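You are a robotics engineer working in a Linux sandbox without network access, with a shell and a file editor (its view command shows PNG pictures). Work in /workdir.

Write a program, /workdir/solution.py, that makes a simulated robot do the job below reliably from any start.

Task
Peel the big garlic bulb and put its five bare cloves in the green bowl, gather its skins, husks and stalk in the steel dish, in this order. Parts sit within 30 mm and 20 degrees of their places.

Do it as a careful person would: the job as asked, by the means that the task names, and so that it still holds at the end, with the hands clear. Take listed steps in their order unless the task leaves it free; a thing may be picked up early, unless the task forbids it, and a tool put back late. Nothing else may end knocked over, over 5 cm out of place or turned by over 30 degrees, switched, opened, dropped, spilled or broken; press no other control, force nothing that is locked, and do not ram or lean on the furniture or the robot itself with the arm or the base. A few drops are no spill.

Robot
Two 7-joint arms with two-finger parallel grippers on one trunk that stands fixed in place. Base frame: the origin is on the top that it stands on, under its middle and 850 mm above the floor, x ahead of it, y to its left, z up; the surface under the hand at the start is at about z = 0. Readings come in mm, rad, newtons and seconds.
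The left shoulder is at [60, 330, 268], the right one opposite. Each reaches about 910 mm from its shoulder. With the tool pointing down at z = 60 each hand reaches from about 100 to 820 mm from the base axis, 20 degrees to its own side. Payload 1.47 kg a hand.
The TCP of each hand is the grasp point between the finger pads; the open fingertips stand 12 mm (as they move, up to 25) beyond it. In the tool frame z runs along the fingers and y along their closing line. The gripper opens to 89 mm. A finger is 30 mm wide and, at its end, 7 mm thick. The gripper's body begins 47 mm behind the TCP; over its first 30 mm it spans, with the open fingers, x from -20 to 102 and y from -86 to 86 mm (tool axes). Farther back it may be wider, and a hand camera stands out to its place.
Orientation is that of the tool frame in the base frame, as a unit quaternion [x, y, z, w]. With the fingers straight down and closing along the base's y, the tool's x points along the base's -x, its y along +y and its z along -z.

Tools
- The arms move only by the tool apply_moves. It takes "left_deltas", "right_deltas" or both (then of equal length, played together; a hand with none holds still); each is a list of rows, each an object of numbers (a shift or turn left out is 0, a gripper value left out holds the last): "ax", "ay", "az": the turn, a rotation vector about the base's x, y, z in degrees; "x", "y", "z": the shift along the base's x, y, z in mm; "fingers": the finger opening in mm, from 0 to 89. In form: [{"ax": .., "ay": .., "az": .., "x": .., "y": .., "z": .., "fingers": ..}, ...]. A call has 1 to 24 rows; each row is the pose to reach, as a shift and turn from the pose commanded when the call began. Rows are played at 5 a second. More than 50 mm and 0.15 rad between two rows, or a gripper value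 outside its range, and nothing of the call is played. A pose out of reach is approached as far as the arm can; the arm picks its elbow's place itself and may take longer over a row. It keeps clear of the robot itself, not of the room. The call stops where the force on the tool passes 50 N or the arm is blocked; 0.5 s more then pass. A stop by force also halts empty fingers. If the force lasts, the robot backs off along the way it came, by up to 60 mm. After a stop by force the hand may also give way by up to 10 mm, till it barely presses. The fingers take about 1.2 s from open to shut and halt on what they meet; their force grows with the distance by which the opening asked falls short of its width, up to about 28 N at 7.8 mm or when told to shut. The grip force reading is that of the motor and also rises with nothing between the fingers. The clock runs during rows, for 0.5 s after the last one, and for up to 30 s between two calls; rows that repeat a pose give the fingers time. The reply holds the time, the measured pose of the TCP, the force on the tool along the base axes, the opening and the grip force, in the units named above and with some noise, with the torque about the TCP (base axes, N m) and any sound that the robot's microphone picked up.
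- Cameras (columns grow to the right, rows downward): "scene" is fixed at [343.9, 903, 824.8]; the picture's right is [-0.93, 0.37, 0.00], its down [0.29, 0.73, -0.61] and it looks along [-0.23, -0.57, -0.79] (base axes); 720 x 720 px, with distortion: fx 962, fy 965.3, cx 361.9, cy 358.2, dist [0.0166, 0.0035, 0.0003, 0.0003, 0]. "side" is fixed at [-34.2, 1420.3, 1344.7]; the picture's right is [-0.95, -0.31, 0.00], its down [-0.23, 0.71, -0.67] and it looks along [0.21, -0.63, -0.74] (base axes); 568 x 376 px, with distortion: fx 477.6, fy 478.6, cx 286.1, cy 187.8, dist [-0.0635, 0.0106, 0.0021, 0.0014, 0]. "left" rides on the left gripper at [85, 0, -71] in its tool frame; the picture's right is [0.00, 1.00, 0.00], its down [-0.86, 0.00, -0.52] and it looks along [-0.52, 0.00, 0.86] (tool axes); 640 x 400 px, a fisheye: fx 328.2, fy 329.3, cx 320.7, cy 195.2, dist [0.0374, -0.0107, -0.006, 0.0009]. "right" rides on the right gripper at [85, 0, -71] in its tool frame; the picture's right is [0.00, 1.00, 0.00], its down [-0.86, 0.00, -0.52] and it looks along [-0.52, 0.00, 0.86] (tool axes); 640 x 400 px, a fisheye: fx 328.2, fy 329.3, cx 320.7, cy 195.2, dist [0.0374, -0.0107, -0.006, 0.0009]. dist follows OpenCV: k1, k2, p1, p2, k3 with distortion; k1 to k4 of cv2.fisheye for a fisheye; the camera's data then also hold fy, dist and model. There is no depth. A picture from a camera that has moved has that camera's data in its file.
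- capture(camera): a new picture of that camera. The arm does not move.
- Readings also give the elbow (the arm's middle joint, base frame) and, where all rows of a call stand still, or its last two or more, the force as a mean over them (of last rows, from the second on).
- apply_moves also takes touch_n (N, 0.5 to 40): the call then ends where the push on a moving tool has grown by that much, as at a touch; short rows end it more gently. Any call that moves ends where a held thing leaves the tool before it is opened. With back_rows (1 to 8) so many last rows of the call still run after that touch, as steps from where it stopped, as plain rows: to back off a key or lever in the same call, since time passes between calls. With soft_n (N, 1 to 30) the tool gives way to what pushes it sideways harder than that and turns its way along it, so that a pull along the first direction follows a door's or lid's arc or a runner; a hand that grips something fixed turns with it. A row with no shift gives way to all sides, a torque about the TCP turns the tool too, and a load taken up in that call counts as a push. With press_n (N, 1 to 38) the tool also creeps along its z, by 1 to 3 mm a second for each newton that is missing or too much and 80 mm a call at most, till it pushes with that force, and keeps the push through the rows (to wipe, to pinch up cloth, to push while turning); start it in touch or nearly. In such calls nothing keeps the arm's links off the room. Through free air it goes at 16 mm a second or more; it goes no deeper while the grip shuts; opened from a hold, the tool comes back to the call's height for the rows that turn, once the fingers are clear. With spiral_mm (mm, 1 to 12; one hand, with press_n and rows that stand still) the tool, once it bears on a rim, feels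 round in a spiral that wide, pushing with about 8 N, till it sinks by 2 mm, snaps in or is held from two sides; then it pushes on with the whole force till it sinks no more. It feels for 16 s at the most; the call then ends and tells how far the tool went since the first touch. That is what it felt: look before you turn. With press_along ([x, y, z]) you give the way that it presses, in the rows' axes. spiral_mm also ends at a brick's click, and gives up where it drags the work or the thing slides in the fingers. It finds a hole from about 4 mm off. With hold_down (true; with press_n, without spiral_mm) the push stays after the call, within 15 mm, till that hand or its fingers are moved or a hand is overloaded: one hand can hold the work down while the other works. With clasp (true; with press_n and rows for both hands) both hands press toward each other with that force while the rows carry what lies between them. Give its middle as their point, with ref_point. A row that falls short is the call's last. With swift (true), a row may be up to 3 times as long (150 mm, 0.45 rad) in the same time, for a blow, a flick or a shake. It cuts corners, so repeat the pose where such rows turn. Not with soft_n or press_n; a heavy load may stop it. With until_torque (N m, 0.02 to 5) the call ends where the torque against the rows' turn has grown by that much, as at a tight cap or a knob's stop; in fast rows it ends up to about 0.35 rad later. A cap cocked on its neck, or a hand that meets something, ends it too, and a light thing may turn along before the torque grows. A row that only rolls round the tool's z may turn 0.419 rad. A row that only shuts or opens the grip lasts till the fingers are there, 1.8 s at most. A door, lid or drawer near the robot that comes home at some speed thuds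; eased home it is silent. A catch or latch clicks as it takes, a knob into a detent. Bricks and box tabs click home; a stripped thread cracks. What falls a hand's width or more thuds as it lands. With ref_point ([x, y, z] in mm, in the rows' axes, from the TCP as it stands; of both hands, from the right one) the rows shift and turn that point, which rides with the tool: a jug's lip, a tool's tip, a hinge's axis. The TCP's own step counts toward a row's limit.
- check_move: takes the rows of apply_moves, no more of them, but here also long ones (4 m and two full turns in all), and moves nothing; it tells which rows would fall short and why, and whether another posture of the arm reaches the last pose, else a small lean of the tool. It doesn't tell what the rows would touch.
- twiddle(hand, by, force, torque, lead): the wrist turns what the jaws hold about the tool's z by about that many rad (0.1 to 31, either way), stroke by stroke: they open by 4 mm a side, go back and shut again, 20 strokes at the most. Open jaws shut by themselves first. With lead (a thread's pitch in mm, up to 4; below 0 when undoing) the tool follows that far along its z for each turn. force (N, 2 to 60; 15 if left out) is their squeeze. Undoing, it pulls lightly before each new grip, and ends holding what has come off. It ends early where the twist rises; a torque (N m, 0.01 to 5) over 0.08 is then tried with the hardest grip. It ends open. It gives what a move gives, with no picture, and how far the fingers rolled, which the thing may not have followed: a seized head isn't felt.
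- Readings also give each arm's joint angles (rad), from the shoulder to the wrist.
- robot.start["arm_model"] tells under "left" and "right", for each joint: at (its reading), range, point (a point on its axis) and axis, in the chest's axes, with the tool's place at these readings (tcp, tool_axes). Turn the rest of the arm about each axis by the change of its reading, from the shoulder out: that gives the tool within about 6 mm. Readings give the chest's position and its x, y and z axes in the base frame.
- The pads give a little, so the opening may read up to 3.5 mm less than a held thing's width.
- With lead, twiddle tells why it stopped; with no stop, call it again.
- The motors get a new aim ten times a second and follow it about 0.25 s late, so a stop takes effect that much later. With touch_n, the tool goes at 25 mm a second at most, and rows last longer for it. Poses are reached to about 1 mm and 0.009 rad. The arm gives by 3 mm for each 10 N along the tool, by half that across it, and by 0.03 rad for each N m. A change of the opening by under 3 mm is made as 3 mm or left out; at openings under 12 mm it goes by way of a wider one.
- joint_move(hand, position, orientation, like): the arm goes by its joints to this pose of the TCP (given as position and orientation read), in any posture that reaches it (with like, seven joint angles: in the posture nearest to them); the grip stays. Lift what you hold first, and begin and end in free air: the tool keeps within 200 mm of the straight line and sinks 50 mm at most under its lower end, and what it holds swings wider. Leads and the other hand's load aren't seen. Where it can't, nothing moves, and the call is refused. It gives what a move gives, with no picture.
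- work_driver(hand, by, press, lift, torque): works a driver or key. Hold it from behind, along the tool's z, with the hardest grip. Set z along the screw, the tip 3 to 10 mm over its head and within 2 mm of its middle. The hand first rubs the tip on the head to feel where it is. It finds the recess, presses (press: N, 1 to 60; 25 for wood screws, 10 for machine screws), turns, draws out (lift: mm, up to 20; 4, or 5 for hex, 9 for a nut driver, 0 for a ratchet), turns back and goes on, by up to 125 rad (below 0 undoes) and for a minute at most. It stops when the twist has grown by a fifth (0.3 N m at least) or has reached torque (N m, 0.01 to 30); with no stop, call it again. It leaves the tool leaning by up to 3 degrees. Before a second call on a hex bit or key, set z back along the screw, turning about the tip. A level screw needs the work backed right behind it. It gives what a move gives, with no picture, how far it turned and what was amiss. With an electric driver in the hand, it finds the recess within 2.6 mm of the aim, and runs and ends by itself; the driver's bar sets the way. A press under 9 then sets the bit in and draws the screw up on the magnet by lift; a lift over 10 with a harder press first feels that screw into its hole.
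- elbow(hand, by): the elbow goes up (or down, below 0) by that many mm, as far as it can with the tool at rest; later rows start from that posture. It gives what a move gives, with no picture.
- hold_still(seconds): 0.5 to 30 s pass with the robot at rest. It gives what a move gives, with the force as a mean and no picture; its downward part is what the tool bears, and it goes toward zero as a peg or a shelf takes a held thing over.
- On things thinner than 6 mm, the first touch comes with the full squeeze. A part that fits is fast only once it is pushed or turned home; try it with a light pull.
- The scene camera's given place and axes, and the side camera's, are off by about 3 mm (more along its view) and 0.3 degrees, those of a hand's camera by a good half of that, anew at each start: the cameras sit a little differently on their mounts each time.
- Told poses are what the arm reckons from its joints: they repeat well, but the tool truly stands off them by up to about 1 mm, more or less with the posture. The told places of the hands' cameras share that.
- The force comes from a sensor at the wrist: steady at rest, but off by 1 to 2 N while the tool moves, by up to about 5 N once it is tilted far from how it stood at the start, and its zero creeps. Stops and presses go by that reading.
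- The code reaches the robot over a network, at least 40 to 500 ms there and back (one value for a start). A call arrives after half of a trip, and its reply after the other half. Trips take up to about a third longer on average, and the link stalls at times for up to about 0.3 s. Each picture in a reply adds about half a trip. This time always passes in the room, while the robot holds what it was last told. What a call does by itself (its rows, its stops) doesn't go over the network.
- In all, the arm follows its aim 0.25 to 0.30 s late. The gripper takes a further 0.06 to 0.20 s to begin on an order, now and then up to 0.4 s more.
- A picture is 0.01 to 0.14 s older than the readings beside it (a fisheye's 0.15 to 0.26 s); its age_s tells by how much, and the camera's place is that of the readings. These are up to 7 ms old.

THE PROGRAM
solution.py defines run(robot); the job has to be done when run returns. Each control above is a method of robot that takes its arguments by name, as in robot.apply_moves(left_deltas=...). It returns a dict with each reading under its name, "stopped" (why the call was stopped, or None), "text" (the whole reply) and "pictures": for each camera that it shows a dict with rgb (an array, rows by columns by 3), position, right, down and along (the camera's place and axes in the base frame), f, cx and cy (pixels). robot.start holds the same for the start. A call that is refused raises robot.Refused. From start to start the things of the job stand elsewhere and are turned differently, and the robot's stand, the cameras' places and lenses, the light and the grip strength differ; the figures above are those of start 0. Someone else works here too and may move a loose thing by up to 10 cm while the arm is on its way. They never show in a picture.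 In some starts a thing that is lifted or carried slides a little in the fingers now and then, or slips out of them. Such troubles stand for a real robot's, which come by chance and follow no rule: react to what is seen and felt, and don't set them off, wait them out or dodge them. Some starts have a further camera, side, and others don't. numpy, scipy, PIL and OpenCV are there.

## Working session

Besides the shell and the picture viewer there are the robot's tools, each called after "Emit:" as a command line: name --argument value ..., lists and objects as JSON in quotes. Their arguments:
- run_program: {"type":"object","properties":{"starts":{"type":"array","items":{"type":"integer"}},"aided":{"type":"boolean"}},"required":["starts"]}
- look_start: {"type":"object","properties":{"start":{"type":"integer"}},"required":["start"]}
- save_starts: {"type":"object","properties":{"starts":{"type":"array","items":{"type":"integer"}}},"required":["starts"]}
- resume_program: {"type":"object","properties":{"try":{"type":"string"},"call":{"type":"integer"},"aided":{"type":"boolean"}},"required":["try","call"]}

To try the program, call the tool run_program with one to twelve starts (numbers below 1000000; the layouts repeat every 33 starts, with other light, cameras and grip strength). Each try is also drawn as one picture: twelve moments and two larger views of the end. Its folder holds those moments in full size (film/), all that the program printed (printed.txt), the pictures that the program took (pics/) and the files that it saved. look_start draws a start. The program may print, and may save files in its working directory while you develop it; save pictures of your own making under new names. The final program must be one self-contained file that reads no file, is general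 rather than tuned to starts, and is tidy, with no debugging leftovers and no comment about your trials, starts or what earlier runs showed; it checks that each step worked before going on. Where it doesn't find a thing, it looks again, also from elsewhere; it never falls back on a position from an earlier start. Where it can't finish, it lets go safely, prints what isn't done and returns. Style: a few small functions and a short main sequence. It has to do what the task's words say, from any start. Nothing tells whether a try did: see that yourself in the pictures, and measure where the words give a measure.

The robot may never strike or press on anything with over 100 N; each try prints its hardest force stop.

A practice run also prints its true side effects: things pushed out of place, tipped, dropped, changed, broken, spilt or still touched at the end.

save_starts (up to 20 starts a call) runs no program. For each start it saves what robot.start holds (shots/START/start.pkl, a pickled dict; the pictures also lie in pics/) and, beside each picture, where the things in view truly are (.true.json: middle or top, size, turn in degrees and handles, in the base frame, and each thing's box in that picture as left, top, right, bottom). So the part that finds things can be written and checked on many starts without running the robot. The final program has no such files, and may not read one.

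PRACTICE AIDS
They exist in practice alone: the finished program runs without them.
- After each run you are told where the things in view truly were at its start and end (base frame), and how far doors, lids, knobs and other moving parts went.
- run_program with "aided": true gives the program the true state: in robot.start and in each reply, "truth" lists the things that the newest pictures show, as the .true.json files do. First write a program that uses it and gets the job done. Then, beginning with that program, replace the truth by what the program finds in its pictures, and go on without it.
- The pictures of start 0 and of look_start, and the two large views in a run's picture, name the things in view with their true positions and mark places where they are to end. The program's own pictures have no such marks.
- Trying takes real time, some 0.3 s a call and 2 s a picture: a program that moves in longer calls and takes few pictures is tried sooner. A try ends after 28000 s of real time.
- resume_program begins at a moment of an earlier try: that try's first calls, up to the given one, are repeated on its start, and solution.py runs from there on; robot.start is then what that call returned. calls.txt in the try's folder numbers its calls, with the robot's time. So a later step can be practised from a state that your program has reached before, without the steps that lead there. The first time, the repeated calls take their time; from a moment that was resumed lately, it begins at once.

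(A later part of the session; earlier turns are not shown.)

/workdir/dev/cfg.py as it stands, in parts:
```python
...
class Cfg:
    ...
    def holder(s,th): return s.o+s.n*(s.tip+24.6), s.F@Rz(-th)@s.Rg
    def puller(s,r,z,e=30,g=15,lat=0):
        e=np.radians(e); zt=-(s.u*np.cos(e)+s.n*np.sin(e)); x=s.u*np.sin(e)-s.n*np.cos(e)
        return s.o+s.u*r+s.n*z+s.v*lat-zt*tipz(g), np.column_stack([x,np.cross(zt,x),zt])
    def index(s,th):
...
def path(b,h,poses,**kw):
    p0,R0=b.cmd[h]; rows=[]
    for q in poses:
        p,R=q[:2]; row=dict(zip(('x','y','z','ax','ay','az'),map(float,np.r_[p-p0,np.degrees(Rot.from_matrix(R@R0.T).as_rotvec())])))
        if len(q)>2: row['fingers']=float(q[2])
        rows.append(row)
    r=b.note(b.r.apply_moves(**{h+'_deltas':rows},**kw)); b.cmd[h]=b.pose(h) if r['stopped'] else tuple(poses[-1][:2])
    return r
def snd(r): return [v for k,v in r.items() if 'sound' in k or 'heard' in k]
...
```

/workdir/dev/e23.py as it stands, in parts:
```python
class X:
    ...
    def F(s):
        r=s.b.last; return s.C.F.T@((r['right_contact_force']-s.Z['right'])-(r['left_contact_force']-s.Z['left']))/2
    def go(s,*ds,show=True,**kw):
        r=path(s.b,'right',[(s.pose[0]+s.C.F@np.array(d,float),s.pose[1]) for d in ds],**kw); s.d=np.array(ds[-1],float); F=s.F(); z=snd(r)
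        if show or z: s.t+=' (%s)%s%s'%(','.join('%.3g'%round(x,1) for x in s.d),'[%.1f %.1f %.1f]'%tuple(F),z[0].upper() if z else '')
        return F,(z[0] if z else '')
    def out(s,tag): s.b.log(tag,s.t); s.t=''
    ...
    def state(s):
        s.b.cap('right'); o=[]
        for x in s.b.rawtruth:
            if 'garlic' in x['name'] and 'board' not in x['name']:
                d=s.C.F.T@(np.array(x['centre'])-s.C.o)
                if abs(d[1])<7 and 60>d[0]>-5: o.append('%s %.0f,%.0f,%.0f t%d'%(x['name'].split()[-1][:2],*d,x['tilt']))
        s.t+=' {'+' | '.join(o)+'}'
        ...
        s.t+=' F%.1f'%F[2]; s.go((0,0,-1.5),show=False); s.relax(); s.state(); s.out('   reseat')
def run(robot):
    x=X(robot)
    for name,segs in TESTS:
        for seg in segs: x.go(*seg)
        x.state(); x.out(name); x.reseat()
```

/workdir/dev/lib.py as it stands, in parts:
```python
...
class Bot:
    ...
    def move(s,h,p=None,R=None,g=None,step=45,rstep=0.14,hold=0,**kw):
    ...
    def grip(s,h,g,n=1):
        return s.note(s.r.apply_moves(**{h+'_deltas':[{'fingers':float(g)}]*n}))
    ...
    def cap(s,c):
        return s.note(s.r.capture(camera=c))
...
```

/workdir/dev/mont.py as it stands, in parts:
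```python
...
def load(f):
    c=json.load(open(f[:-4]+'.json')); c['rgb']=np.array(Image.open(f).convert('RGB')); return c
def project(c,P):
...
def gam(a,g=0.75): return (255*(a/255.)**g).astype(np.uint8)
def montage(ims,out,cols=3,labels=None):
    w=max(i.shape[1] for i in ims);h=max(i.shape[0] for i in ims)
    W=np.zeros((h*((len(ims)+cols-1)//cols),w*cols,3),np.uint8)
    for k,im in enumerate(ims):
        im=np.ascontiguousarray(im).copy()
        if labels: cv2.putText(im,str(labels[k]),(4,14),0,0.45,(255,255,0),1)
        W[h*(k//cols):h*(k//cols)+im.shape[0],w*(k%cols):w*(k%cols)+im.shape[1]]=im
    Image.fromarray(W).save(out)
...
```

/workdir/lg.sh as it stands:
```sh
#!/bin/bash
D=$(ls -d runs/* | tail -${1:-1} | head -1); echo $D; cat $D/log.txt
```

```bash
cd /workdir; ./lg.sh
```

```text
runs/053_start9
   ~ 120.3 pop, pop
pre3  (3,0,0)[-2.7 0.2 0.9] (3,0,1.5)[-2.8 0.8 -1.2] (3,0,2.5)[-0.7 -0.2 0.6]POP, POP (6,0,1)[-2.2 -0.2 2.3] {cl 17,0,28 t28 | hu 20,0,40 t28 | st 1,0,52 t31}
   ~ 128.7 snap
   reseat  (0,0,-10)[-1.0 -1.0 9.7]SNAP F9.7 relax [-1.6  1.  -0.1] {cl 9,1,27 t24 | hu 11,1,38 t24 | st -4,1,53 t24}
pre4  (4.2,0,0)[-1.6 0.1 0.4] (4.2,0,1.5)[0.1 0.1 0.0] (4.2,0,2.5)[-0.2 -0.1 -0.1] (7,0,1)[-0.0 -0.2 0.1] {cl 14,1,28 t21 | hu 17,1,39 t21 | st -3,0,52 t24}
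   reseat  F4.7 relax [ 0.   0.  -1.5] {cl -5,-3,30 t6 | hu 2,-2,40 t6}
fastL  (8,0,0)[-0.1 -0.2 -0.2] {cl 3,-3,31 t6 | hu 9,-2,40 t6}
   reseat  F4.0 relax [ 0.   0.  -1.5] {hu 1,-3,40 t10}
lat  (0,-3,0)[-0.1 -0.2 -0.0] (0,-3,1.8)[-0.1 -0.2 -0.0] (5,-3,1)[-0.2 -0.3 -0.1] {hu 6,-6,41 t10}
   reseat  F0.1 relax [ 0.   0.  -1.5] {hu 2,-3,39 t11}
```

```bash
cd /workdir; cat runs/033_start9/log.txt | cut -c1-420 | head -50; for i in 034 036 037 038 039 040; do echo == $i; grep -h "^WHAT\|^LAT\|^MODE" runs/${i}_start9/solution.py | head -2; cut -c1-110 runs/${i}_start9/log.txt | head -16; done
```

```text
go right [ 0.   -0.56 -0.    2.53  0.56  1.22  1.36] 0.0
go left [ 1.11 -0.24  0.    2.43  0.    0.95 -1.82] 0.0
work l t 17.0 p [370.7, 54.8, 114.4] e [0.7, 0.6, 0.2] F [-0.3, 0.0, -0.1] M [0.06, -0.02, 0.03] gap 10.1 gf 28.0 [1.918, -0.693, -1.494, 2.747, 0.279, 0.157, -3.081]  
== shell 0 piv 0.7  skin:0,180 husk:23,87,155,226,311 clove:
   ~ 26.3 pop
   ~ 27.5 snap
   ~ 32.1 pop
gap 18.9 F[-0.1 -0.6  0.1] o1.8[-2.  -0.1  0.8] n0[1.6 1.3 0.7] n1[1.8 0.7 1.3] n2[3.4 0.6 1. ] o1.8[-1.2  1.   2.1] n3[ 1.4 -0.1  1.8] n4[0.6 1.8 1.1] n5[4.  1.  0.7] o1.8[-0.6  1.6  1.8] o3.2[-2.3  1.5  2.5] o1.8[-1.7  1.7  2. ] False
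   ~ 45.6 pop, pop
   after  skin:0,T husk:23,87,155,229,306 clove:
   touch z 30.4
== shell 180 piv 3.0  skin:352,T husk:17,90,162,231,302 clove:231
gap 0.0 F[ 0.4  0.1 -0.2] EMPTY
== shell 18 piv 1.1  skin:7,T husk:27,88,146,224,311 clove:
   ~ 78.6 pop, pop, pop, pop, pop, pop
gap 0.0 F[-3.6  3.  -4.7] EMPTY
== shell 90 piv 4.3  skin:T,T husk:5,90,161,T,T clove:3,165,T,T
gap 8.8 F[-0.1  0.6  0.1] n0[-0.4  0.8  0.1] n1[ 1.3  0.8 -0.4] n2[ 1.6  0.7 -0.4] n3[ 0.8 -0.5 -0.6] n4[-0.2  1.4  0.2] n5[ 2.3  0.6 -0.3] o1.8[-1.3  0.9  1.1] o1.8[-1.8  0.1  1.6] o1.8[-1.4  0.5  1.3] o1.8[-0.8  0.4  1. ] o3.2[-2.3  0.3  1.5] False
   ~ 112.3 pop
   after  skin:T,T husk:10,H,144,T,T clove:11,144,T,T
   touch z 60.4
== shell 162 piv 4.4  skin:T,T husk:8,T,144,T,T clove:T,T
   ~ 130.2 pop
gap 8.4 F[-0.   0.1  0.1] o1.8[-1.6  0.5  1.9] n0[0.7 0.8 1.8] n1[1.3 1.2 1.6] n2[1.2 0.3 1.9] n3[ 0.2 -0.5  2.2] n4[-0.8  1.5  2.4] n5[1.2 0.8 2.1] o1.8[-1.5  0.8  2.3] o1.8[-1.8  0.9  2.5] o1.8[-1.7  1.   2.5] False
   ~ 148.6 pop
   after  skin:T,T husk:12,T,H,T,T clove:14,T,T
   touch z 61.0
== shell 234 piv 2.2  skin:T,T husk:16,T,T,T,T clove:18,T,T
gap 0.0 F[ 0.1 -0.1  0.2] EMPTY
== shell 306 piv 1.3  skin:T,T husk:17,T,T,T,T clove:18,T,T
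gap 0.0 F[-0.1  0.   0. ] EMPTY
 skin:T,T husk:10,T,T,T,T clove:T,T
end l t 186.8 p [370.7, 54.7, 113.9] e [1.0, 0.5, -0.2] F [-0.2, 0.1, 0.1] M [0.03, -0.02, 0.02] gap 9.7 gf 28.4 [1.473, -0.147, -0.951, 2.644, 1.354, 0.552, 2.155]  
end r t 186.8 p [370.7, -23.6, 141.3] e [0.7, 0.2, 0.3] F [0.6, 0.8, -1.7] M [0.02, 0.08, 0.04] gap 14.1 gf 0.1 [0.236, -0.129, 0.428, 2.539, 0.934, 0.581, 1.477]  
== 034
== 036
0      d  -0.1   0.6   0.1 | w   0.0   0.0   0.0 | F  -0.1   0.6  -0.0 | M -0.00 -0.01 -0.01
1      d  -0.4   0.5   0.3 | w  -0.1  -0.7  -0.1 | F  -0.1   0.4   0.4 | M  0.01  0.02 -0.04
2      d  -0.2   0.4   0.4 | w  -0.0  -1.5  -0.1 | F  -0.2   0.5   0.4 | M -0.01  0.08 -0.02
3      d  -0.3   0.4   0.9 | w  -0.1  -2.8  -0.1 | F   0.1   0.1   0.4 | M -0.01  0.04 -0.02
4      d  -0.7   0.6   1.2 | w  -0.1  -3.4  -0.2 | F   0.2   0.1   0.4 | M -0.02  0.02 -0.01
5      d  -0.8   0.7   1.6 | w  -0.2  -4.7  -0.2 | F   0.2  -0.4   0.4 | M -0.01  0.05 -0.02
6      d  -0.9   0.7   1.9 | w  -0.2  -5.5  -0.0 | F   0.3  -0.3   0.5 | M -0.00  0.04 -0.04
7      d  -0.7   0.8   2.4 | w  -0.2  -6.8   0.0 | F   0.2  -0.4   0.4 | M  0.01  0.04 -0.05
8      d  -0.8   0.5   2.6 | w  -0.2  -7.5  -0.0 | F   0.9   0.7  -0.2 | M  0.01 -0.07 -0.06
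9      d  -1.0   0.3   2.9 | w  -0.2  -8.7  -0.0 | F   1.1   0.1   0.1 | M -0.01  0.00 -0.03
10     d  -1.0   0.5   3.1 | w  -0.1  -9.7  -0.1 | F   0.8  -0.2  -0.0 | M  0.00  0.01 -0.06
   ~ 130.3 pop
11     d  -2.0   0.4   5.0 | w  -0.2 -10.7   0.0 | F  -0.0  -0.3   0.8 | M -0.00 -0.04 -0.08
o1.5   d  -1.0   0.7   4.9 | w  -0.3 -10.4  -0.1 | F  -1.1  -0.3   1.4 | M -0.02  0.02 -0.05
o3     d   0.2   0.7   4.7 | w  -0.2 -10.6  -0.1 | F  -1.7  -0.2   0.8 | M -0.01  0.00 -0.03
o5     d   2.1   0.9   5.1 | w  -0.2 -10.5   0.0 | F  -2.5  -0.2   1.5 | M -0.02  0.04 -0.02
== 037
0      d  -0.1   0.6   0.1 | w   0.0   0.0   0.0 | F  -0.1   0.6  -0.0 | M -0.00 -0.01 -0.01
1      d  -0.1   0.6   0.1 | w   0.0   0.0   0.0 | F  -0.2   0.5   0.2 | M  0.01 -0.04 -0.04
2      d  -0.1   0.6   0.1 | w   0.0   0.0   0.0 | F  -0.0   0.8   0.1 | M -0.00  0.00 -0.02
3      d  -0.2   0.6   0.1 | w  -0.0  -0.1  -0.1 | F   0.8   0.8  -1.1 | M  0.01 -0.03 -0.05
   ~ 122.1 pop
4      d  -0.2   0.5   0.0 | w   0.0  -0.1  -0.1 | F   0.9   0.8  -1.3 | M  0.01 -0.06 -0.03
    cl 14,0,26 t30 y180 | cl 5,15,27 t30 y180 | cl -15,-12,26 t30 y180 | hu 15,0,38 t30 y-180 | hu 6,16,38 t30
o1.5   d   0.8   0.5   1.2 | w   0.0   0.0   0.0 | F  -0.4  -0.2   0.0 | M -0.00 -0.03 -0.04
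o3     d   1.1   0.8   0.9 | w   0.0   0.0   0.0 | F  -2.2   0.0   0.0 | M  0.00 -0.01 -0.06
   ~ 126.0 pop
o5     d   5.3   0.7   0.8 | w   0.0   0.0   0.0 | F  -0.1  -0.4   0.3 | M  0.01 -0.04 -0.03
o8     d   8.0   0.7   1.2 | w   0.0   0.0   0.0 | F   0.0  -0.3   0.0 | M  0.02  0.00 -0.03
o14    d  13.9   0.3   0.3 | w   0.0   0.0   0.0 | F  -0.1  -0.2   0.1 | M  0.01 -0.01 -0.03
    cl 28,0,26 t29 y180 | cl 6,15,26 t30 y180 | cl -14,-11,26 t30 y180 | hu 29,0,39 t30 y-180 | hu 7,16,38 t30
== 038
0      d  -0.1   0.6   0.1 | w   0.0   0.0   0.0 | F  -0.1   0.6  -0.0 | M -0.00 -0.01 -0.01
1      d  -0.0   0.6  -0.1 | w   0.5   0.3   0.1 | F  -0.0   0.2   0.0 | M -0.04 -0.01 -0.00
2      d  -0.1   0.4  -0.0 | w   1.5   0.2   0.3 | F   0.1   0.1   0.2 | M -0.08  0.04  0.01
3      d  -0.1   0.5  -0.0 | w   2.1   0.1   0.3 | F  -0.0   0.2   0.4 | M -0.07 -0.03  0.00
4      d  -0.1   0.5  -0.0 | w   3.1   0.1   0.6 | F  -0.2   0.4   0.2 | M -0.07 -0.02 -0.02
5      d  -0.0   0.6  -0.2 | w   3.6   0.5   1.0 | F  -0.0   0.4   0.1 | M -0.06  0.01 -0.05
6      d  -0.1   0.7  -0.2 | w   4.5   0.3   1.1 | F   0.1   0.4   0.4 | M -0.07  0.01 -0.05
7      d  -0.2   0.8  -0.1 | w   5.4   0.2   1.3 | F  -0.2   0.5   0.4 | M -0.06  0.02 -0.02
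8      d  -0.1   0.7  -0.0 | w   6.3   0.2   1.6 | F  -0.2   0.8   0.6 | M -0.06 -0.03 -0.03
9      d  -0.2   0.8   0.0 | w   7.0   0.1   1.7 | F   0.1   0.6   0.5 | M -0.05  0.01 -0.04
10     d  -0.2   0.9   0.0 | w   7.8   0.1   1.9 | F   0.0   0.7   0.3 | M -0.06  0.04 -0.03
11     d  -0.2   0.9   0.0 | w   8.6   0.2   2.2 | F   0.1   1.0   0.6 | M -0.08  0.00 -0.04
12     d  -0.4   0.9  -0.0 | w   9.1  -0.0   2.5 | F  -0.1   0.9   0.5 | M -0.07  0.03 -0.03
   ~ 132.7 pop
13     d  -0.5   0.0  -0.1 | w  10.2   0.0   2.7 | F  -0.0  -0.0   0.0 | M  0.00  0.01  0.00
    cl 14,1,26 t30 y-179 | cl 6,15,26 t30 y-180 | cl -15,-11,26 t30 y-180 | hu 15,0,38 t30 y-179 | hu 6,17,38 
== 039
   ~ 119.4 pop, pop
(8, 0, 6) d   8.1   0.4   5.7 | w   0.1   0.0  -0.1 | F  -0.2   0.0  -0.0 | M -0.00  0.02 -0.02
    cl 21,0,31 t28 y180 | cl 6,15,26 t30 y180 | cl -14,-12,26 t30 y180 | hu 23,0,44 t29 y-180 | hu 7,16,38 t30
(20, 0, 8) d  19.8   0.1   7.5 | w   0.0   0.0   0.0 | F  -0.1  -0.1  -0.1 | M  0.02  0.04 -0.08
    cl 33,0,33 t28 y180 | cl 6,15,26 t30 y180 | cl -14,-12,26 t30 y180 | hu 35,0,45 t29 y-180 | hu 7,16,38 t30
== 040
   ~ 118.8 pop
(0, 0, 2) d   0.1   0.5   0.9 | w   0.0  -0.1  -0.1 | F   0.9   0.1  -0.8 | M  0.00 -0.08 -0.06
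    cl 14,0,26 t30 y-180 | cl 5,15,27 t30 y180 | cl -16,-11,27 t30 y180 | hu 16,0,39 t30 y-180 | hu 6,16,38 t3
(0, 0, 4) d   0.7   0.4   1.2 | w  -0.0  -0.3  -0.1 | F   0.9   0.7  -3.5 | M  0.01 -0.11 -0.05
    cl 14,0,27 t30 y180 | cl 5,15,27 t30 y180 | cl -15,-11,28 t30 y180 | hu 15,0,40 t30 y-180 | hu 6,16,39 t30
   ~ 121.8 pop
(0, 0, 8) d   0.2   0.4   6.7 | w  -0.2   0.1  -0.0 | F   0.6  -0.0  -1.9 | M  0.02 -0.02 -0.08
    cl 13,0,32 t29 y-180 | cl 5,15,27 t30 y180 | cl -14,-11,27 t30 y180 | hu 16,0,46 t30 y-180 | hu 6,16,39 t3
(6, 0, 8) d   5.4   0.9   8.0 | w  -0.1   0.3   0.0 | F   0.1  -0.2  -0.7 | M -0.00  0.01 -0.04
    cl 19,1,33 t29 y-180 | cl 5,15,27 t30 y180 | cl -15,-12,26 t30 y180 | hu 21,0,46 t30 y-180 | hu 6,16,38 t3
(20, 0, 8) d  20.2   0.5   8.1 | w  -0.2   0.3   0.1 | F  -0.0  -0.2   0.0 | M  0.01  0.00 -0.04
    cl 33,1,33 t29 y-180 | cl 5,15,27 t30 y180 | cl -15,-12,26 t30 y180 | hu 35,0,46 t30 y-180 | hu 6,16,38 t3
```

```bash
cd /workdir; python3 - <<'EOF'
s=open('dev/e23.py').read()
s=s[:s.index('def run(robot)')]
open('dev/xx.py','w').write(s)
EOF
cat > mk.sh <<'EOF'
#!/bin/bash
(cat dev/lib.py dev/kin.py dev/cfg.py dev/xl.py dev/xx.py; echo "$1"; cat dev/$2) > solution.py
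EOF
cat > dev/e24.py <<'EOF'
def run(robot):
    x=X(robot); b,C=x.b,x.C; b.cmd['left']=C.holder(90)
    for k,segs in enumerate(TESTS):
        if k:
            C.index(90+72*k); x.pose=C.puller(11,58,15); b.move('right',*C.puller(45,67,15),g=14,step=30); b.move('right',*x.pose,step=8,hold=2); r=b.grip('right',0); x.t+=' gap%.1f %s'%(r['right_finger_gap'],snd(r))
        for seg in segs: x.go(*seg,swift=True)
        x.state(); x.out('T%d'%k)
        b.move('right',[300+50*k,-110,70],step=30); b.grip('right',25); b.move('right',*C.puller(60,72,15),step=30)
EOF
sed -i "s/abs(d\[1\])<7 and 60>d\[0\]>-5/abs(d[1])<9 and d[0]>-5 and d[2]>0/" dev/xx.py
./mk.sh "LAT=1.5;TESTS=[[[(120,0,40)]],[[(100,0,80)]],[[(120,0,0)]],[[(120,0,-30)]]]" e24.py
```

```text
(no output)
```

Emit:
resume_program --try "runs/035_start9" --call 84 --aided true

```text
start 9: the program ran to its end; ended at 166 s after 35 calls; force stops 0; side effects: big garlic is still touched; picture: runs/054_start9/film.png
truly, at the start (base frame, mm): bowl middle [217.0, -211.0, 34.0], turned -115.0 degrees; steel dish middle [254.0, 211.0, 30.0], turned 60.0 degrees; purple garlic husk middle [239.0, -25.0, 38.0], turned -78.0 degrees; purple garlic husk middle [245.0, -8.0, 38.0], turned -78.0 degrees; purple garlic husk middle [233.0, 6.0, 38.0], turned -78.0 degrees; purple garlic husk middle [212.0, -2.0, 38.0], turned -78.0 degrees; purple garlic husk middle [217.0, -27.0, 38.0], turned -78.0 degrees; big garlic skin middle [232.0, -27.0, 32.0], turned -78.0 degrees; big garlic skin middle [226.0, 4.0, 32.0], turned -78.0 degrees; big garlic stalk middle [229.0, -11.0, 52.0], turned -78.0 degrees; little garlic board middle [229.0, -11.0, 4.0], turned -78.0 degrees
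truly, at the end (base frame, mm): bowl middle [212.0, -211.0, 34.0], turned -116.0 degrees; big garlic clove middle [474.0, -140.0, 14.0], turned -81.0 degrees; big garlic clove middle [299.0, -112.0, 12.0], turned -176.0 degrees; big garlic clove middle [345.0, -1.0, 45.0], turned -33.0 degrees; big garlic clove middle [364.0, -13.0, 52.0], turned -33.0 degrees; steel dish middle [254.0, 211.0, 30.0], turned 60.0 degrees; purple garlic husk middle [477.0, -152.0, 14.0], turned -81.0 degrees; purple garlic husk middle [300.0, -122.0, 19.0], turned -176.0 degrees; purple garlic husk middle [346.0, -115.0, 24.0], turned 110.0 degrees; purple garlic husk middle [393.0, -131.0, 15.0], turned 4.0 degrees; purple garlic husk middle [457.0, -131.0, 16.0], turned -14.0 degrees; big garlic skin middle [469.0, -147.0, 14.0], turned -81.0 degrees; big garlic skin middle [372.0, -148.0, 14.0], turned 95.0 degrees; big garlic stalk middle [362.0, 14.0, 67.0], turned -33.0 degrees; little garlic board middle [229.0, -11.0, 4.0], turned -78.0 degrees
```

```bash
cd /workdir; ./lg.sh | grep -v index
```

```text
runs/054_start9
   ~ 118.4 pop
T0  (120,0,40)[-0.2 -0.3 -0.0]POP {cl 130,1,67 t23 | hu 132,1,78 t23 | st 1,0,52 t32}
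   ~ 131.5 pop
   ~ 132.6 pop
T1  gap8.8 ['pop'] (100,0,80)[-0.1 0.0 -0.1]POP {hu 117,-3,118 t31 | st 0,-1,52 t31}
   ~ 145.7 pop
T2  gap8.8 ['pop'] (120,0,0)[-0.0 -0.3 0.1] {cl 15,-3,26 t27 | hu 136,-3,36 t28 | st -1,0,52 t27}
   ~ 159.5 pop
T3  gap8.8 ['pop'] (120,0,-30)[0.1 -0.2 -0.2] {cl 16,4,25 t27 | hu 136,3,6 t28 | st -1,2,52 t27}
```

```bash
cd /workdir; cat dev/mont.py; cat dev/t4.py; cat dev/tab.py; python3 dev/tab.py | head -40
```

```text
import sys,json,numpy as np,cv2
from PIL import Image,ImageDraw
def load(f):
    c=json.load(open(f[:-4]+'.json')); c['rgb']=np.array(Image.open(f).convert('RGB')); return c
def project(c,P):
    P=np.atleast_2d(P).astype(float)-np.array(c['position'])
    x,y,z=P@np.array(c['right']),P@np.array(c['down']),P@np.array(c['along'])
    d=c['dist']
    if c['model']=='fisheye':
        r=np.hypot(x,y)+1e-9; t=np.arctan2(r,z); td=t*(1+d[0]*t**2+d[1]*t**4+d[2]*t**6+d[3]*t**8); u,v=x/r*td,y/r*td
    else:
        a,b=x/z,y/z; r2=a*a+b*b; k=1+d[0]*r2+d[1]*r2**2+d[4]*r2**3
        u=a*k+2*d[2]*a*b+d[3]*(r2+2*a*a); v=b*k+d[2]*(r2+2*b*b)+2*d[3]*a*b
    return np.c_[u*c['f']+c['cx'],v*c['fy']+c['cy']]
def gam(a,g=0.75): return (255*(a/255.)**g).astype(np.uint8)
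def montage(ims,out,cols=3,labels=None):
    w=max(i.shape[1] for i in ims);h=max(i.shape[0] for i in ims)
    W=np.zeros((h*((len(ims)+cols-1)//cols),w*cols,3),np.uint8)
    for k,im in enumerate(ims):
        im=np.ascontiguousarray(im).copy()
        if labels: cv2.putText(im,str(labels[k]),(4,14),0,0.45,(255,255,0),1)
        W[h*(k//cols):h*(k//cols)+im.shape[0],w*(k%cols):w*(k%cols)+im.shape[1]]=im
    Image.fromarray(W).save(out)
def crop(c,P,mm=55,size=480):
    uv=project(c,P)[0]; s=mm*c['f']/np.linalg.norm(np.array(P)-c['position'])
    k=size/(2*s); M=np.array([[k,0,size/2-k*uv[0]],[0,k,size/2-k*uv[1]]])
    return cv2.warpAffine(c['rgb'],M,(size,size),flags=cv2.INTER_CUBIC),M
def rays(c,uv):
    uv=np.atleast_2d(uv).astype(float); K=np.array([[c['f'],0,c['cx']],[0,c['fy'],c['cy']],[0,0,1]])
    if c['model']=='fisheye':
        x=(uv[:,0]-c['cx'])/c['f']; y=(uv[:,1]-c['cy'])/c['fy']; td=np.hypot(x,y)+1e-12; t=td.copy(); d=c['dist']
        for _ in range(10): t=td/(1+d[0]*t**2+d[1]*t**4+d[2]*t**6+d[3]*t**8)
        v=np.c_[np.sin(t)*x/td,np.sin(t)*y/td,np.cos(t)]
    else:
        n=cv2.undistortPoints(uv[:,None],K,np.array(c['dist']))[:,0]; v=np.c_[n,np.ones(len(n))]
    v=v@np.array([c['right'],c['down'],c['along']]); return v/np.linalg.norm(v,axis=1)[:,None]
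def tri(obs):
    A=np.zeros((3,3));b=np.zeros(3);L=[]
    for c,uv in obs:
        d=rays(c,uv)[0];M=np.eye(3)-np.outer(d,d);A+=M;b+=M@c['position'];L.append((M,np.array(c['position'])))
    P=np.linalg.solve(A,b); return P,[round(float(np.linalg.norm(M@(P-o))),2) for M,o in L]
if __name__=='__main__':
    import argparse
    a=argparse.ArgumentParser(); a.add_argument('f',nargs='+'); a.add_argument('-p'); a.add_argument('-m',type=float,default=55); a.add_argument('-s',type=int,default=480); a.add_argument('-c',type=int,default=3); a.add_argument('-o',default='out/m.png'); a.add_argument('-z',type=float,default=1)
    a=a.parse_args(); ims=[]
    for f in a.f:
        if a.p: ims.append(gam(crop(load(f),[float(x) for x in a.p.split(',')],a.m,a.s)[0]))
        else: ims.append(gam(cv2.resize(np.array(Image.open(f).convert('RGB')),None,fx=a.z,fy=a.z,interpolation=cv2.INTER_AREA if a.z<1 else cv2.INTER_CUBIC)))
    montage(ims,a.o,a.c,[f.split('/')[-1] for f in a.f])
import sys; sys.path.insert(0,'dev')
from mont import *
t=np.radians(30); n=np.array([0,np.sin(t),np.cos(t)]); u=np.array([0,-np.cos(t),np.sin(t)]); v=np.cross(n,u); o=np.array([360,0,45.])-n*26
def ortho(f,a=90,off=(0,0,0)):
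    c=load(f); S=8
    r,z=np.meshgrid(np.arange(-36,36,1/S),np.arange(76,2,-1/S))
    d=u*np.cos(np.radians(a))+v*np.sin(np.radians(a))
    P=o+np.array(off)+r[...,None]*d+z[...,None]*n
    uv=project(c,P.reshape(-1,3)).reshape(r.shape+(2,)).astype(np.float32)
    im=gam(cv2.remap(c['rgb'],uv[...,0],uv[...,1],cv2.INTER_CUBIC),0.7).copy()
    for x in range(-30,31,10): 
        for y in range(10,71,10): cv2.drawMarker(im,((x+36)*S,(76-y)*S),(255,255,0),0,7)
    return im
if __name__=='__main__':
    montage([ortho(f) for f in sys.argv[1:]],'out/m.png',2,sys.argv[1:])
import pickle,numpy as np,json,glob,sys
for i in list(range(36))+[66,67]:
    s=pickle.load(open(f'shots/{i}/start.pkl','rb'))
    T={}
    for f in glob.glob(f'shots/{i}/pics/*.true.json'):
        for x in json.load(open(f))['things']: T[x['name']]=x
    g=lambda n:(T[n]['centre'][:2],T[n]['yaw']) if n in T else None
    oth=[n for n in T if 'garlic' not in n and n not in('bowl','steel dish')]
    print(i,'G',g('big garlic stalk'),'B',g('bowl'),'D',g('steel dish'),'L',np.round(s['left_position']),'R',np.round(s['right_position']),np.round(s['pictures']['scene']['position']),len(s['pictures']),oth, s['left_orientation'],s['right_orientation'])
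0 G ([183.0, 266.0], -82.0) B ([256.0, 72.0], -173.0) D ([185.0, 521.0], -138.0) L [451. 485. 273.] R [455.  84. 282.] [344. 903. 825.] 4 [] [0.0, 1.0, 0.0, 0.0] [0.0, 1.0, -0.001, 0.0]
1 G ([202.0, -166.0], -101.0) B ([272.0, -340.0], -83.0) D ([206.0, 88.0], -23.0) L [462. -11. 335.] R [ 371. -523.  317.] [ 342. -918.  651.] 4 [] [0.0, 1.0, 0.0, 0.0] [0.0, 1.0, 0.0, 0.001]
2 G ([144.0, -60.0], 57.0) B ([65.0, 171.0], -107.0) D ([239.0, -269.0], 11.0) L [491.  -1. 350.] R [ 665. -330.  216.] [678. 601. 782.] 4 [] [0.0, 1.0, 0.0, 0.0] [0.0, 1.0, 0.0, 0.001]
3 G ([198.0, -204.0], -78.0) B ([384.0, -285.0], 54.0) D ([191.0, 60.0], -42.0) L [386. -65. 320.] R [ 436. -484.  364.] [ 415. -912. 1151.] 4 [] [0.0, 1.0, -0.001, 0.0] [0.0, 1.0, 0.0, 0.0]
4 G ([233.0, 13.0], 73.0) B ([265.0, 214.0], -145.0) D ([251.0, -204.0], 128.0) L [450. 199. 314.] R [ 374. -120.  361.] [ 609. -494.  760.] 4 [] [0.001, 1.0, 0.0, 0.0] [0.0, 1.0, 0.0, 0.0]
5 G ([179.0, -113.0], -91.0) B ([394.0, -206.0], -1.0) D ([238.0, 82.0], -112.0) L [462. -29. 346.] R [ 396. -460.  371.] [ 325. -734.  811.] 4 [] [0.0, 1.0, 0.0, 0.0] [0.0, 1.0, 0.0, 0.0]
6 G ([189.0, -136.0], -83.0) B ([447.0, -222.0], 137.0) D ([199.0, 77.0], 130.0) L [463.  29. 308.] R [ 424. -441.  266.] [305. 558. 766.] 4 [] [0.001, 1.0, -0.001, 0.001] [-0.001, 1.0, 0.0, -0.001]
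7 G ([157.0, -27.0], -76.0) B ([285.0, -271.0], 165.0) D ([250.0, 228.0], 49.0) L [382.  84. 289.] R [ 413. -209.  284.] [154. 747. 689.] 4 [] [0.0, 1.0, 0.0, -0.001] [0.0, 1.0, 0.0, 0.0]
8 G ([200.0, 184.0], -95.0) B ([209.0, -46.0], 132.0) D ([241.0, 502.0], -116.0) L [412. 450. 272.] R [386.  62. 346.] [271. 949. 727.] 4 [] [0.0, 1.0, 0.0, 0.0] [0.0, 1.0, -0.001, 0.0]
9 G ([229.0, -11.0], -78.0) B ([217.0, -211.0], -115.0) D ([254.0, 211.0], 60.0) L [372. 123. 316.] R [ 404. -226.  275.] [-208. -415.  784.] 4 [] [0.0, 1.0, 0.0, 0.0] [0.002, 1.0, 0.002, -0.001]
10 G ([218.0, -219.0], -121.0) B ([230.0, -452.0], 130.0) D ([217.0, 84.0], -79.0) L [386. -68. 306.] R [ 348. -538.  368.] [-785. -393.  931.] 4 [] [-0.001, 1.0, -0.001, 0.001] [0.0, 1.0, 0.002, 0.0]
11 G ([226.0, -128.0], -117.0) B ([252.0, -407.0], -21.0) D ([213.0, 92.0], -99.0) L [384. -76. 349.] R [ 365. -472.  360.] [303. 474. 812.] 4 [] [0.0, 1.0, 0.0, 0.0] [0.0, 1.0, 0.001, -0.001]
12 G ([204.0, -103.0], -86.0) B ([253.0, -304.0], -46.0) D ([186.0, 115.0], -58.0) L [462.  25. 313.] R [ 437. -481.  301.] [515. 596. 636.] 4 [] [0.001, 1.0, 0.0, 0.001] [-0.001, 1.0, -0.001, 0.001]
13 G ([137.0, -7.0], -98.0) B ([247.0, -265.0], 140.0) D ([244.0, 222.0], -118.0) L [370. 128. 356.] R [ 357. -160.  369.] [-310. -378.  894.] 4 [] [0.0, 1.0, -0.001, 0.0] [0.0, 1.0, 0.0, -0.001]
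14 G ([166.0, 224.0], -90.0) B ([166.0, 16.0], -131.0) D ([247.0, 441.0], -159.0) L [430. 475. 264.] R [461.  31. 311.] [-854.  193.  786.] 4 [] [0.0, 1.0, 0.001, 0.0] [0.0, 1.0, 0.001, 0.0]
15 G ([169.0, -16.0], -73.0) B ([274.0, -206.0], -96.0) D ([234.0, 200.0], -108.0) L [432. 166. 295.] R [ 399. -234.  336.] [ -64. -465.  835.] 4 [] [0.001, 1.0, 0.0, 0.0] [0.0, 1.0, 0.0, 0.0]
16 G ([173.0, 197.0], 57.0) B ([227.0, 394.0], 20.0) D ([191.0, -39.0], -96.0) L [414. 490. 262.] R [502.  13. 320.] [198. 826. 761.] 4 [] [-0.001, 1.0, 0.0, 0.001] [0.0, 1.0, 0.0, 0.001]
17 G ([231.0, 306.0], -91.0) B ([110.0, 150.0], 3.0) D ([236.0, 513.0], -27.0) L [186. 710. 280.] R [463.   1. 345.] [ 341. -235.  902.] 4 [] [0.0, 1.0, 0.0, 0.0] [0.001, 1.0, 0.001, 0.001]
18 G ([171.0, -32.0], -79.0) B ([431.0, -194.0], -60.0) D ([262.0, 194.0], -30.0) L [423. 188. 313.] R [ 362. -150.  315.] [242. 748. 726.] 4 [] [0.0, 1.0, 0.0, 0.0] [0.0, 1.0, 0.0, 0.0]
19 G ([222.0, 313.0], -96.0) B ([341.0, 126.0], -14.0) D ([118.0, 529.0], -118.0) L [186. 710. 304.] R [388.  47. 361.] [ 576. 1276.  857.] 4 [] [0.001, 1.0, -0.001, -0.001] [0.0, 1.0, 0.0, 0.0]
20 G ([207.0, -98.0], -101.0) B ([345.0, -323.0], 84.0) D ([201.0, 113.0], -137.0) L [463.   9. 302.] R [ 459. -415.  323.] [451. 647. 622.] 4 [] [0.001, 1.0, 0.0, 0.0] [0.0, 1.0, 0.001, -0.001]
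21 G ([265.0, 31.0], 103.0) B ([268.0, 209.0], -93.0) D ([260.0, -183.0], 97.0) L [462. 193. 298.] R [ 372. -121.  336.] [ 677. -529.  595.] 4 [] [-0.001, 1.0, 0.0, 0.0] [0.0, 1.0, 0.0, 0.0]
22 G ([226.0, 191.0], -119.0) B ([191.0, -39.0], -167.0) D ([272.0, 490.0], -128.0) L [406. 501. 336.] R [384.  76. 350.] [-768.  322.  996.] 4 [] [0.0, 1.0, 0.0, 0.0] [0.0, 1.0, 0.0, -0.001]
23 G ([233.0, 271.0], -66.0) B ([345.0, 100.0], 95.0) D ([112.0, 534.0], -54.0) L [366. 499. 371.] R [463.  19. 271.] [537. 951. 727.] 4 [] [0.0, 1.0, 0.0, 0.0] [0.0, 1.0, 0.0, 0.0]
24 G ([230.0, 105.0], 88.0) B ([296.0, 290.0], -18.0) D ([228.0, -170.0], 156.0) L [421. 317. 270.] R [463.   3. 344.] [ 875. -346.  600.] 4 [] [0.0, 1.0, -0.001, 0.0] [0.0, 1.0, 0.0, 0.0]
25 G ([235.0, -333.0], 56.0) B ([196.0, -142.0], 159.0) D ([243.0, -562.0], 157.0) L [388. -55. 340.] R [  69. -730.  294.] [ 321. -869.  897.] 4 [] [0.0, 1.0, 0.0, 0.0] [-0.001, 1.0, 0.001, 0.0]
26 G ([221.0, 191.0], -108.0) B ([207.0, -108.0], -146.0) D ([253.0, 428.0], -132.0) L [415. 488. 270.] R [391.  29. 300.] [ 445. -540.  755.] 4 [] [0.0, 1.0, -0.001, -0.001] [0.0, 1.0, 0.0, 0.0]
27 G ([181.0, -89.0], -118.0) B ([248.0, -284.0], 73.0) D ([250.0, 140.0], 118.0) L [462.  29. 322.] R [ 355. -298.  327.] [581. 466. 714.] 4 [] [0.0, 1.0, 0.0, 0.001] [0.002, 1.0, 0.001, 0.001]
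28 G ([215.0, -109.0], -93.0) B ([418.0, -215.0], 68.0) D ([188.0, 121.0], -82.0) L [389.  42. 301.] R [ 354. -298.  335.] [-246. -482.  760.] 4 [] [0.0, 1.0, 0.0, 0.0] [0.004, 1.0, 0.002, 0.001]
29 G ([200.0, -116.0], -100.0) B ([266.0, -314.0], -107.0) D ([168.0, 89.0], -86.0) L [454. -92. 266.] R [ 437. -468.  295.] [ 288. -771.  807.] 4 [] [0.0, 1.0, 0.0, 0.0] [0.0, 1.0, 0.0, 0.0]
30 G ([209.0, -94.0], 84.0) B ([194.0, 133.0], 101.0) D ([302.0, -310.0], -111.0) L [462. -18. 262.] R [ 461. -459.  287.] [469. 585. 674.] 4 [] [0.0, 1.0, 0.0, 0.0] [-0.001, 1.0, 0.0, 0.0]
31 G ([228.0, 268.0], -121.0) B ([223.0, 0.0], -45.0) D ([141.0, 585.0], 46.0) L [378. 517. 299.] R [385.  71. 313.] [ 97. 940. 865.] 4 [] [0.0, 1.0, 0.0, 0.0] [0.001, 1.0, 0.001, 0.0]
32 G ([242.0, -121.0], 92.0) B ([193.0, 137.0], 87.0) D ([268.0, -313.0], 102.0) L [463. -11. 325.] R [ 469. -441.  310.] [684. 825. 880.] 4 [] [0.0, 1.0, 0.0, 0.0] [-0.002, 1.0, 0.0, 0.0]
33 G ([182.0, 266.0], -82.0) B ([256.0, 72.0], -173.0) D ([185.0, 521.0], -138.0) L [420. 516. 292.] R [511.  16. 268.] [ 274. 1057.  649.] 4 [] [0.0, 1.0, 0.0, 0.0] [-0.001, 1.0, -0.001, 0.001]
34 G ([202.0, -166.0], -101.0) B ([272.0, -340.0], -83.0) D ([206.0, 88.0], -23.0) L [387. -61. 295.] R [ 408. -437.  262.] [ 232. -736.  772.] 4 [] [0.0, 1.0, 0.0, 0.0] [0.0, 1.0, 0.0, 0.0]
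35 G ([144.0, -60.0], 57.0) B ([65.0, 171.0], -107.0) D ([239.0, -269.0], 11.0) L [462. -23. 317.] R [ 665. -330.  216.] [ 492. -590.  975.] 4 [] [0.0, 1.0, 0.0, 0.0] [0.001, 1.0, 0.0, 0.0]
66 G ([183.0, 266.0], -82.0) B ([256.0, 72.0], -173.0) D ([186.0, 521.0], -138.0) L [384. 514. 361.] R [385.  70. 327.] [122. 958. 745.] 4 [] [0.0, 1.0, 0.0, 0.001] [0.001, 1.0, 0.0, 0.0]
67 G ([202.0, -166.0], -101.0) B ([272.0, -340.0], -83.0) D ([206.0, 88.0], -23.0) L [318. -49. 368.] R [ 375. -519.  363.] [569. 481. 729.] 4 [] [-0.001, 1.0, 0.0, 0.0] [0.001, 1.0, 0.001, 0.001]
```

```bash
cd /workdir; cat > dev/t5.py <<'EOF'
import sys; sys.path.insert(0,'dev')
from mont import *
def top(f,S=4.0):
    c=load(f)
    y,x=np.meshgrid(np.arange(700,-700,-S),np.arange(800,-100,-S))
    P=np.stack([x,y,0*x],-1)
    uv=project(c,P.reshape(-1,3)).reshape(x.shape+(2,)).astype(np.float32)
    im=gam(cv2.remap(c['rgb'],uv[...,0],uv[...,1],cv2.INTER_AREA),0.6).copy()
    for X in range(0,800,100):
        for Y in range(-600,601,200): cv2.drawMarker(im,(int((700-Y)/S),int((800-X)/S)),(255,255,0) if X!=400 else (255,0,0),0,4)
    return im
n=[int(a) for a in sys.argv[2:]]
montage([top(f'shots/{i}/pics/000_{sys.argv[1]}.png') for i in n],'out/m.png',4,n)
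EOF
ls shots/0/pics; python3 dev/t5.py scene 0 1 2 4 6 9 16 17 19 21 24 25 28 30 31 32
```

```text
000_left.json
000_left.png
000_left.true.json
000_right.json
000_right.png
000_right.true.json
000_scene.json
000_scene.png
000_scene.true.json
000_side.json
000_side.png
000_side.true.json
```

View /workdir/out/m.png

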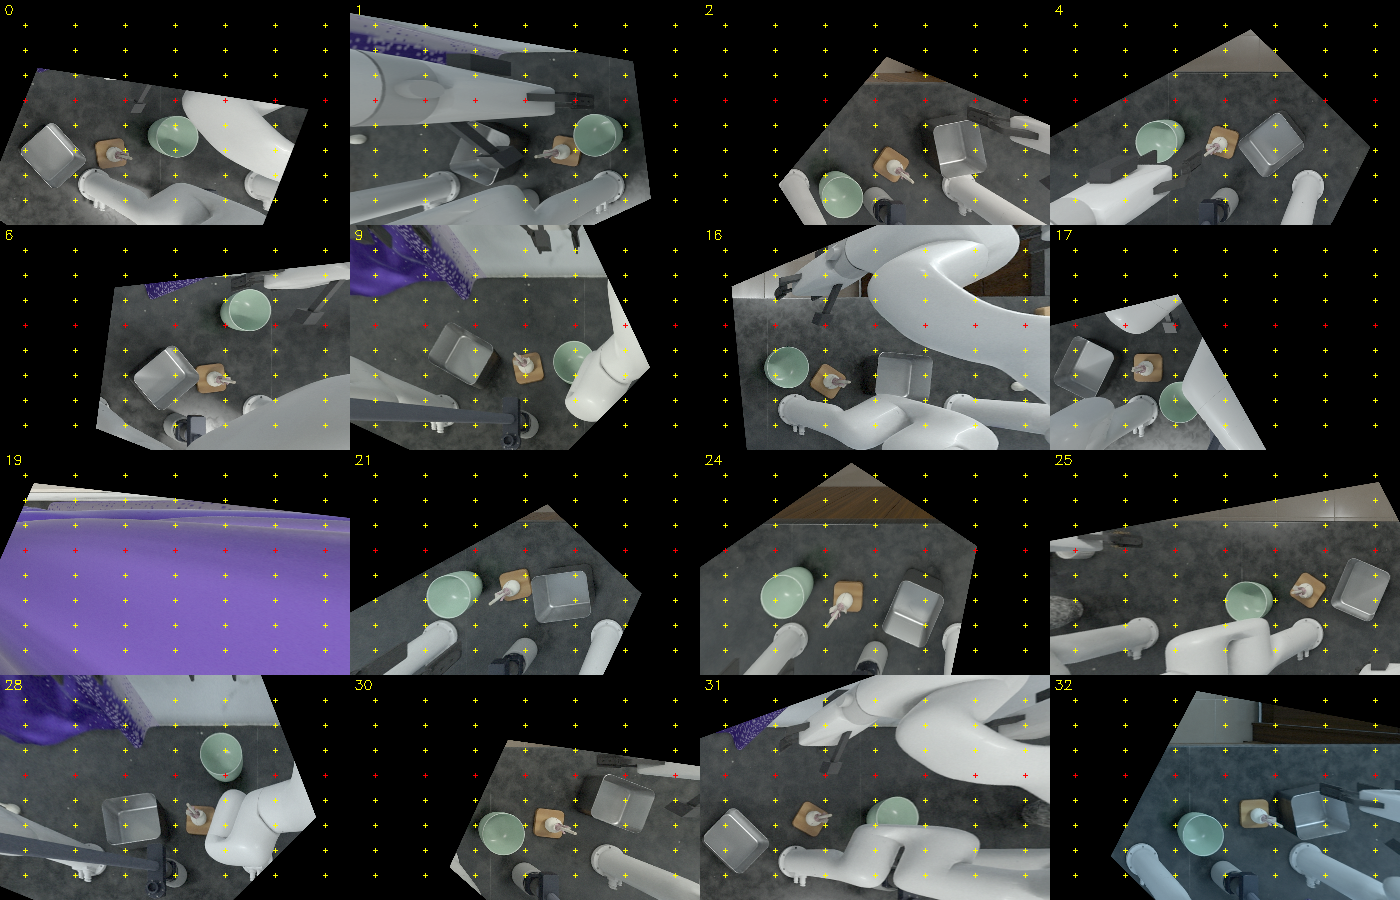

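```bash
cd /workdir; cat > dev/e25.py <<'EOF'
def allstate(x,th):
    C=x.C; out={}
    for c in('right','left'):
        x.b.cap(c)
        for t in x.b.rawtruth:
            if 'garlic' in t['name'] and 'board' not in t['name']:
                d=C.F.T@(np.array(t['centre'])-C.o); out[tuple(t['centre'])]='%s r%.0f a%.0f z%.0f t%d'%(t['name'].split()[-1][:2],np.hypot(*d[:2]),(np.degrees(np.arctan2(d[1],d[0]))+th)%360,d[2],t['tilt'])
    x.t+='\n      {'+' | '.join(sorted(out.values()))+'}'
def run(robot):
    x=X(robot); b,C=x.b,x.C; b.cmd['left']=C.holder(0)
    for th,spot in((0,(440,-120)),(180,(370,-120))):
        if th: C.index(th)
        x.pose=C.puller(25.5,49,25); b.move('right',*C.puller(50,60,25),g=28,step=30); b.move('right',*x.pose,step=8,hold=2)
        x.Z={h:np.array(b.last[h+'_contact_force']) for h in('left','right')}
        for k in range(NG):
            r=b.grip('right',0); x.t+=' gap%.1f %s%s'%(r['right_finger_gap'],snd(r),np.round(x.F(),1))
            if snd(r) or k==NG-1: break
            r=b.grip('right',25); x.t+=' open%s'%snd(r)
        for seg in SEGS: x.go(*seg,swift=True)
        allstate(x,th); x.out('skin%d'%th)
        b.move('right',[*spot,70],step=30); b.grip('right',35); b.move('right',*C.puller(60,72,15),step=30)
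EOF
./mk.sh "LAT=0;NG=6;SEGS=[[(50,0,0)]]" e25.py
```

```text
(no output)
```

Emit:
resume_program --try "runs/016_start9" --call 26 --aided true

```text
start 9: the program ran to its end; ended at 98 s after 40 calls; force stops 0; side effects: big garlic is still touched; picture: runs/055_start9/film.png
truly, at the start (base frame, mm): bowl middle [217.0, -211.0, 34.0], turned -115.0 degrees; steel dish middle [254.0, 211.0, 30.0], turned 60.0 degrees; purple garlic husk middle [239.0, -25.0, 38.0], turned -78.0 degrees; purple garlic husk middle [245.0, -8.0, 38.0], turned -78.0 degrees; purple garlic husk middle [233.0, 6.0, 38.0], turned -78.0 degrees; purple garlic husk middle [212.0, -2.0, 38.0], turned -78.0 degrees; purple garlic husk middle [217.0, -27.0, 38.0], turned -78.0 degrees; big garlic skin middle [232.0, -27.0, 32.0], turned -78.0 degrees; big garlic skin middle [226.0, 4.0, 32.0], turned -78.0 degrees; big garlic stalk middle [229.0, -11.0, 52.0], turned -78.0 degrees; little garlic board middle [229.0, -11.0, 4.0], turned -78.0 degrees
truly, at the end (base frame, mm): bowl middle [217.0, -211.0, 34.0], turned -115.0 degrees; steel dish middle [254.0, 211.0, 30.0], turned 60.0 degrees; purple garlic husk middle [354.0, 21.0, 48.0], turned 90.0 degrees; purple garlic husk middle [345.0, 7.0, 55.0], turned 90.0 degrees; purple garlic husk middle [354.0, -7.0, 63.0], turned 90.0 degrees; purple garlic husk middle [376.0, -4.0, 62.0], turned 90.0 degrees; purple garlic husk middle [376.0, 18.0, 49.0], turned 90.0 degrees; big garlic skin middle [361.0, 18.0, 42.0], turned 90.0 degrees; big garlic skin middle [361.0, -10.0, 58.0], turned 90.0 degrees; big garlic stalk middle [361.0, 14.0, 68.0], turned 90.0 degrees; little garlic board middle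 [229.0, -11.0, 4.0], turned -78.0 degrees
```

```bash
cd /workdir; ./lg.sh | grep -v "index\|   ~"
```

```text
runs/055_start9
skin0  gap0.0 [][-0.1 -0.  -0. ] open[] gap0.0 [][-0.1 -0.   0. ] open[] gap0.0 [][-0.1  0.2  0.2] open[] gap0.0 [][-0.  -0.1  0.2] open[] gap0.0 [][0.  0.1 0.1] open[] gap0.0 [][0.1 0.1 0.2] (50,0,0)[-0.0 -0.1 0.1]
      {hu r16 a89 z39 t30 | hu r16 a91 z38 t30 | hu r17 a155 z38 t30 | hu r17 a156 z37 t30 | hu r17 a24 z38 t30 | hu r20 a230 z38 t30 | hu r20 a311 z38 t30 | sk r15 a180 z31 t30 | sk r16 a0 z32 t30 | st r0 a0 z52 t30}
skin180  gap0.0 [][0.  0.1 0. ] open[] gap0.0 [][ 0.  -0.  -0.1] open[] gap0.0 [][ 0.  0. -0.] open[] gap0.0 [][0.1 0.  0.1] open[] gap0.0 [][-0.1 -0.1  0.1] open[] gap0.0 [][-0.1  0.2 -0.2] (50,0,0)[-0.1 -0.1 -0.4]
      {hu r15 a86 z38 t30 | hu r15 a89 z38 t30 | hu r16 a158 z38 t30 | hu r17 a21 z39 t29 | hu r21 a231 z38 t30 | hu r21 a310 z38 t29 | sk r15 a184 z32 t30 | sk r16 a356 z32 t30 | st r1 a302 z53 t30}
```

```bash
cd /workdir; sed -i "s/x=X(robot); b,C=x.b,x.C; b.cmd\['left'\]=C.holder(0)/x=X(robot); b,C=x.b,x.C; b.cmd['left']=C.holder(0); b.cmd['right']=b.pose('right')/" dev/e25.py; ./mk.sh "LAT=0;NG=6;SEGS=[[(50,0,0)]]" e25.py
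```

```text
(no output)
```

Emit:
resume_program --try "runs/016_start9" --call 26 --aided true

```text
start 9: the program ran to its end; ended at 70 s after 20 calls; force stops 0; side effects: big garlic is still touched; picture: runs/056_start9/film.png
truly, at the start (base frame, mm): bowl middle [217.0, -211.0, 34.0], turned -115.0 degrees; steel dish middle [254.0, 211.0, 30.0], turned 60.0 degrees; purple garlic husk middle [239.0, -25.0, 38.0], turned -78.0 degrees; purple garlic husk middle [245.0, -8.0, 38.0], turned -78.0 degrees; purple garlic husk middle [233.0, 6.0, 38.0], turned -78.0 degrees; purple garlic husk middle [212.0, -2.0, 38.0], turned -78.0 degrees; purple garlic husk middle [217.0, -27.0, 38.0], turned -78.0 degrees; big garlic skin middle [232.0, -27.0, 32.0], turned -78.0 degrees; big garlic skin middle [226.0, 4.0, 32.0], turned -78.0 degrees; big garlic stalk middle [229.0, -11.0, 52.0], turned -78.0 degrees; little garlic board middle [229.0, -11.0, 4.0], turned -78.0 degrees
truly, at the end (base frame, mm): bowl middle [217.0, -211.0, 34.0], turned -115.0 degrees; big garlic clove middle [355.0, 13.0, 38.0], turned 90.0 degrees; big garlic clove middle [346.0, 1.0, 45.0], turned 90.0 degrees; big garlic clove middle [375.0, -10.0, 51.0], turned 90.0 degrees; steel dish middle [254.0, 211.0, 30.0], turned 60.0 degrees; purple garlic husk middle [354.0, 20.0, 47.0], turned 90.0 degrees; purple garlic husk middle [345.0, 7.0, 55.0], turned 90.0 degrees; purple garlic husk middle [354.0, -7.0, 63.0], turned 90.0 degrees; purple garlic husk middle [376.0, -5.0, 62.0], turned 90.0 degrees; purple garlic husk middle [376.0, 18.0, 49.0], turned 90.0 degrees; big garlic skin middle [438.0, -149.0, 14.0], turned -90.0 degrees; big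 garlic skin middle [369.0, -147.0, 14.0], turned 90.0 degrees; big garlic stalk middle [361.0, 14.0, 68.0], turned 90.0 degrees; little garlic board middle [229.0, -11.0, 4.0], turned -78.0 degrees
```

```bash
cd /workdir; ./lg.sh | grep -v "index\|   ~"
```

```text
runs/056_start9
skin0  gap18.9 ['pop'][-0.   0.6  0.2] (50,0,0)[-0.0 0.0 0.1]
      {cl r16 a21 z26 t30 | hu r17 a156 z39 t30 | hu r17 a24 z38 t30 | hu r20 a230 z38 t30 | hu r20 a311 z38 t30 | sk r15 a180 z31 t30 | sk r65 a359 z31 t31 | st r0 a0 z52 t30}
skin180  gap18.9 ['pop'][-0.   0.   0.2] (50,0,0)[0.4 -0.1 -0.0]
      {cl r16 a19 z26 t30 | hu r16 a158 z38 t30 | hu r17 a20 z38 t30 | hu r17 a21 z39 t30 | hu r21 a231 z38 t30 | hu r21 a310 z38 t30 | sk r138 a214 z-75 t85 | sk r65 a180 z31 t29 | st r1 a256 z52 t30 | st r1 a302 z53 t30}
```

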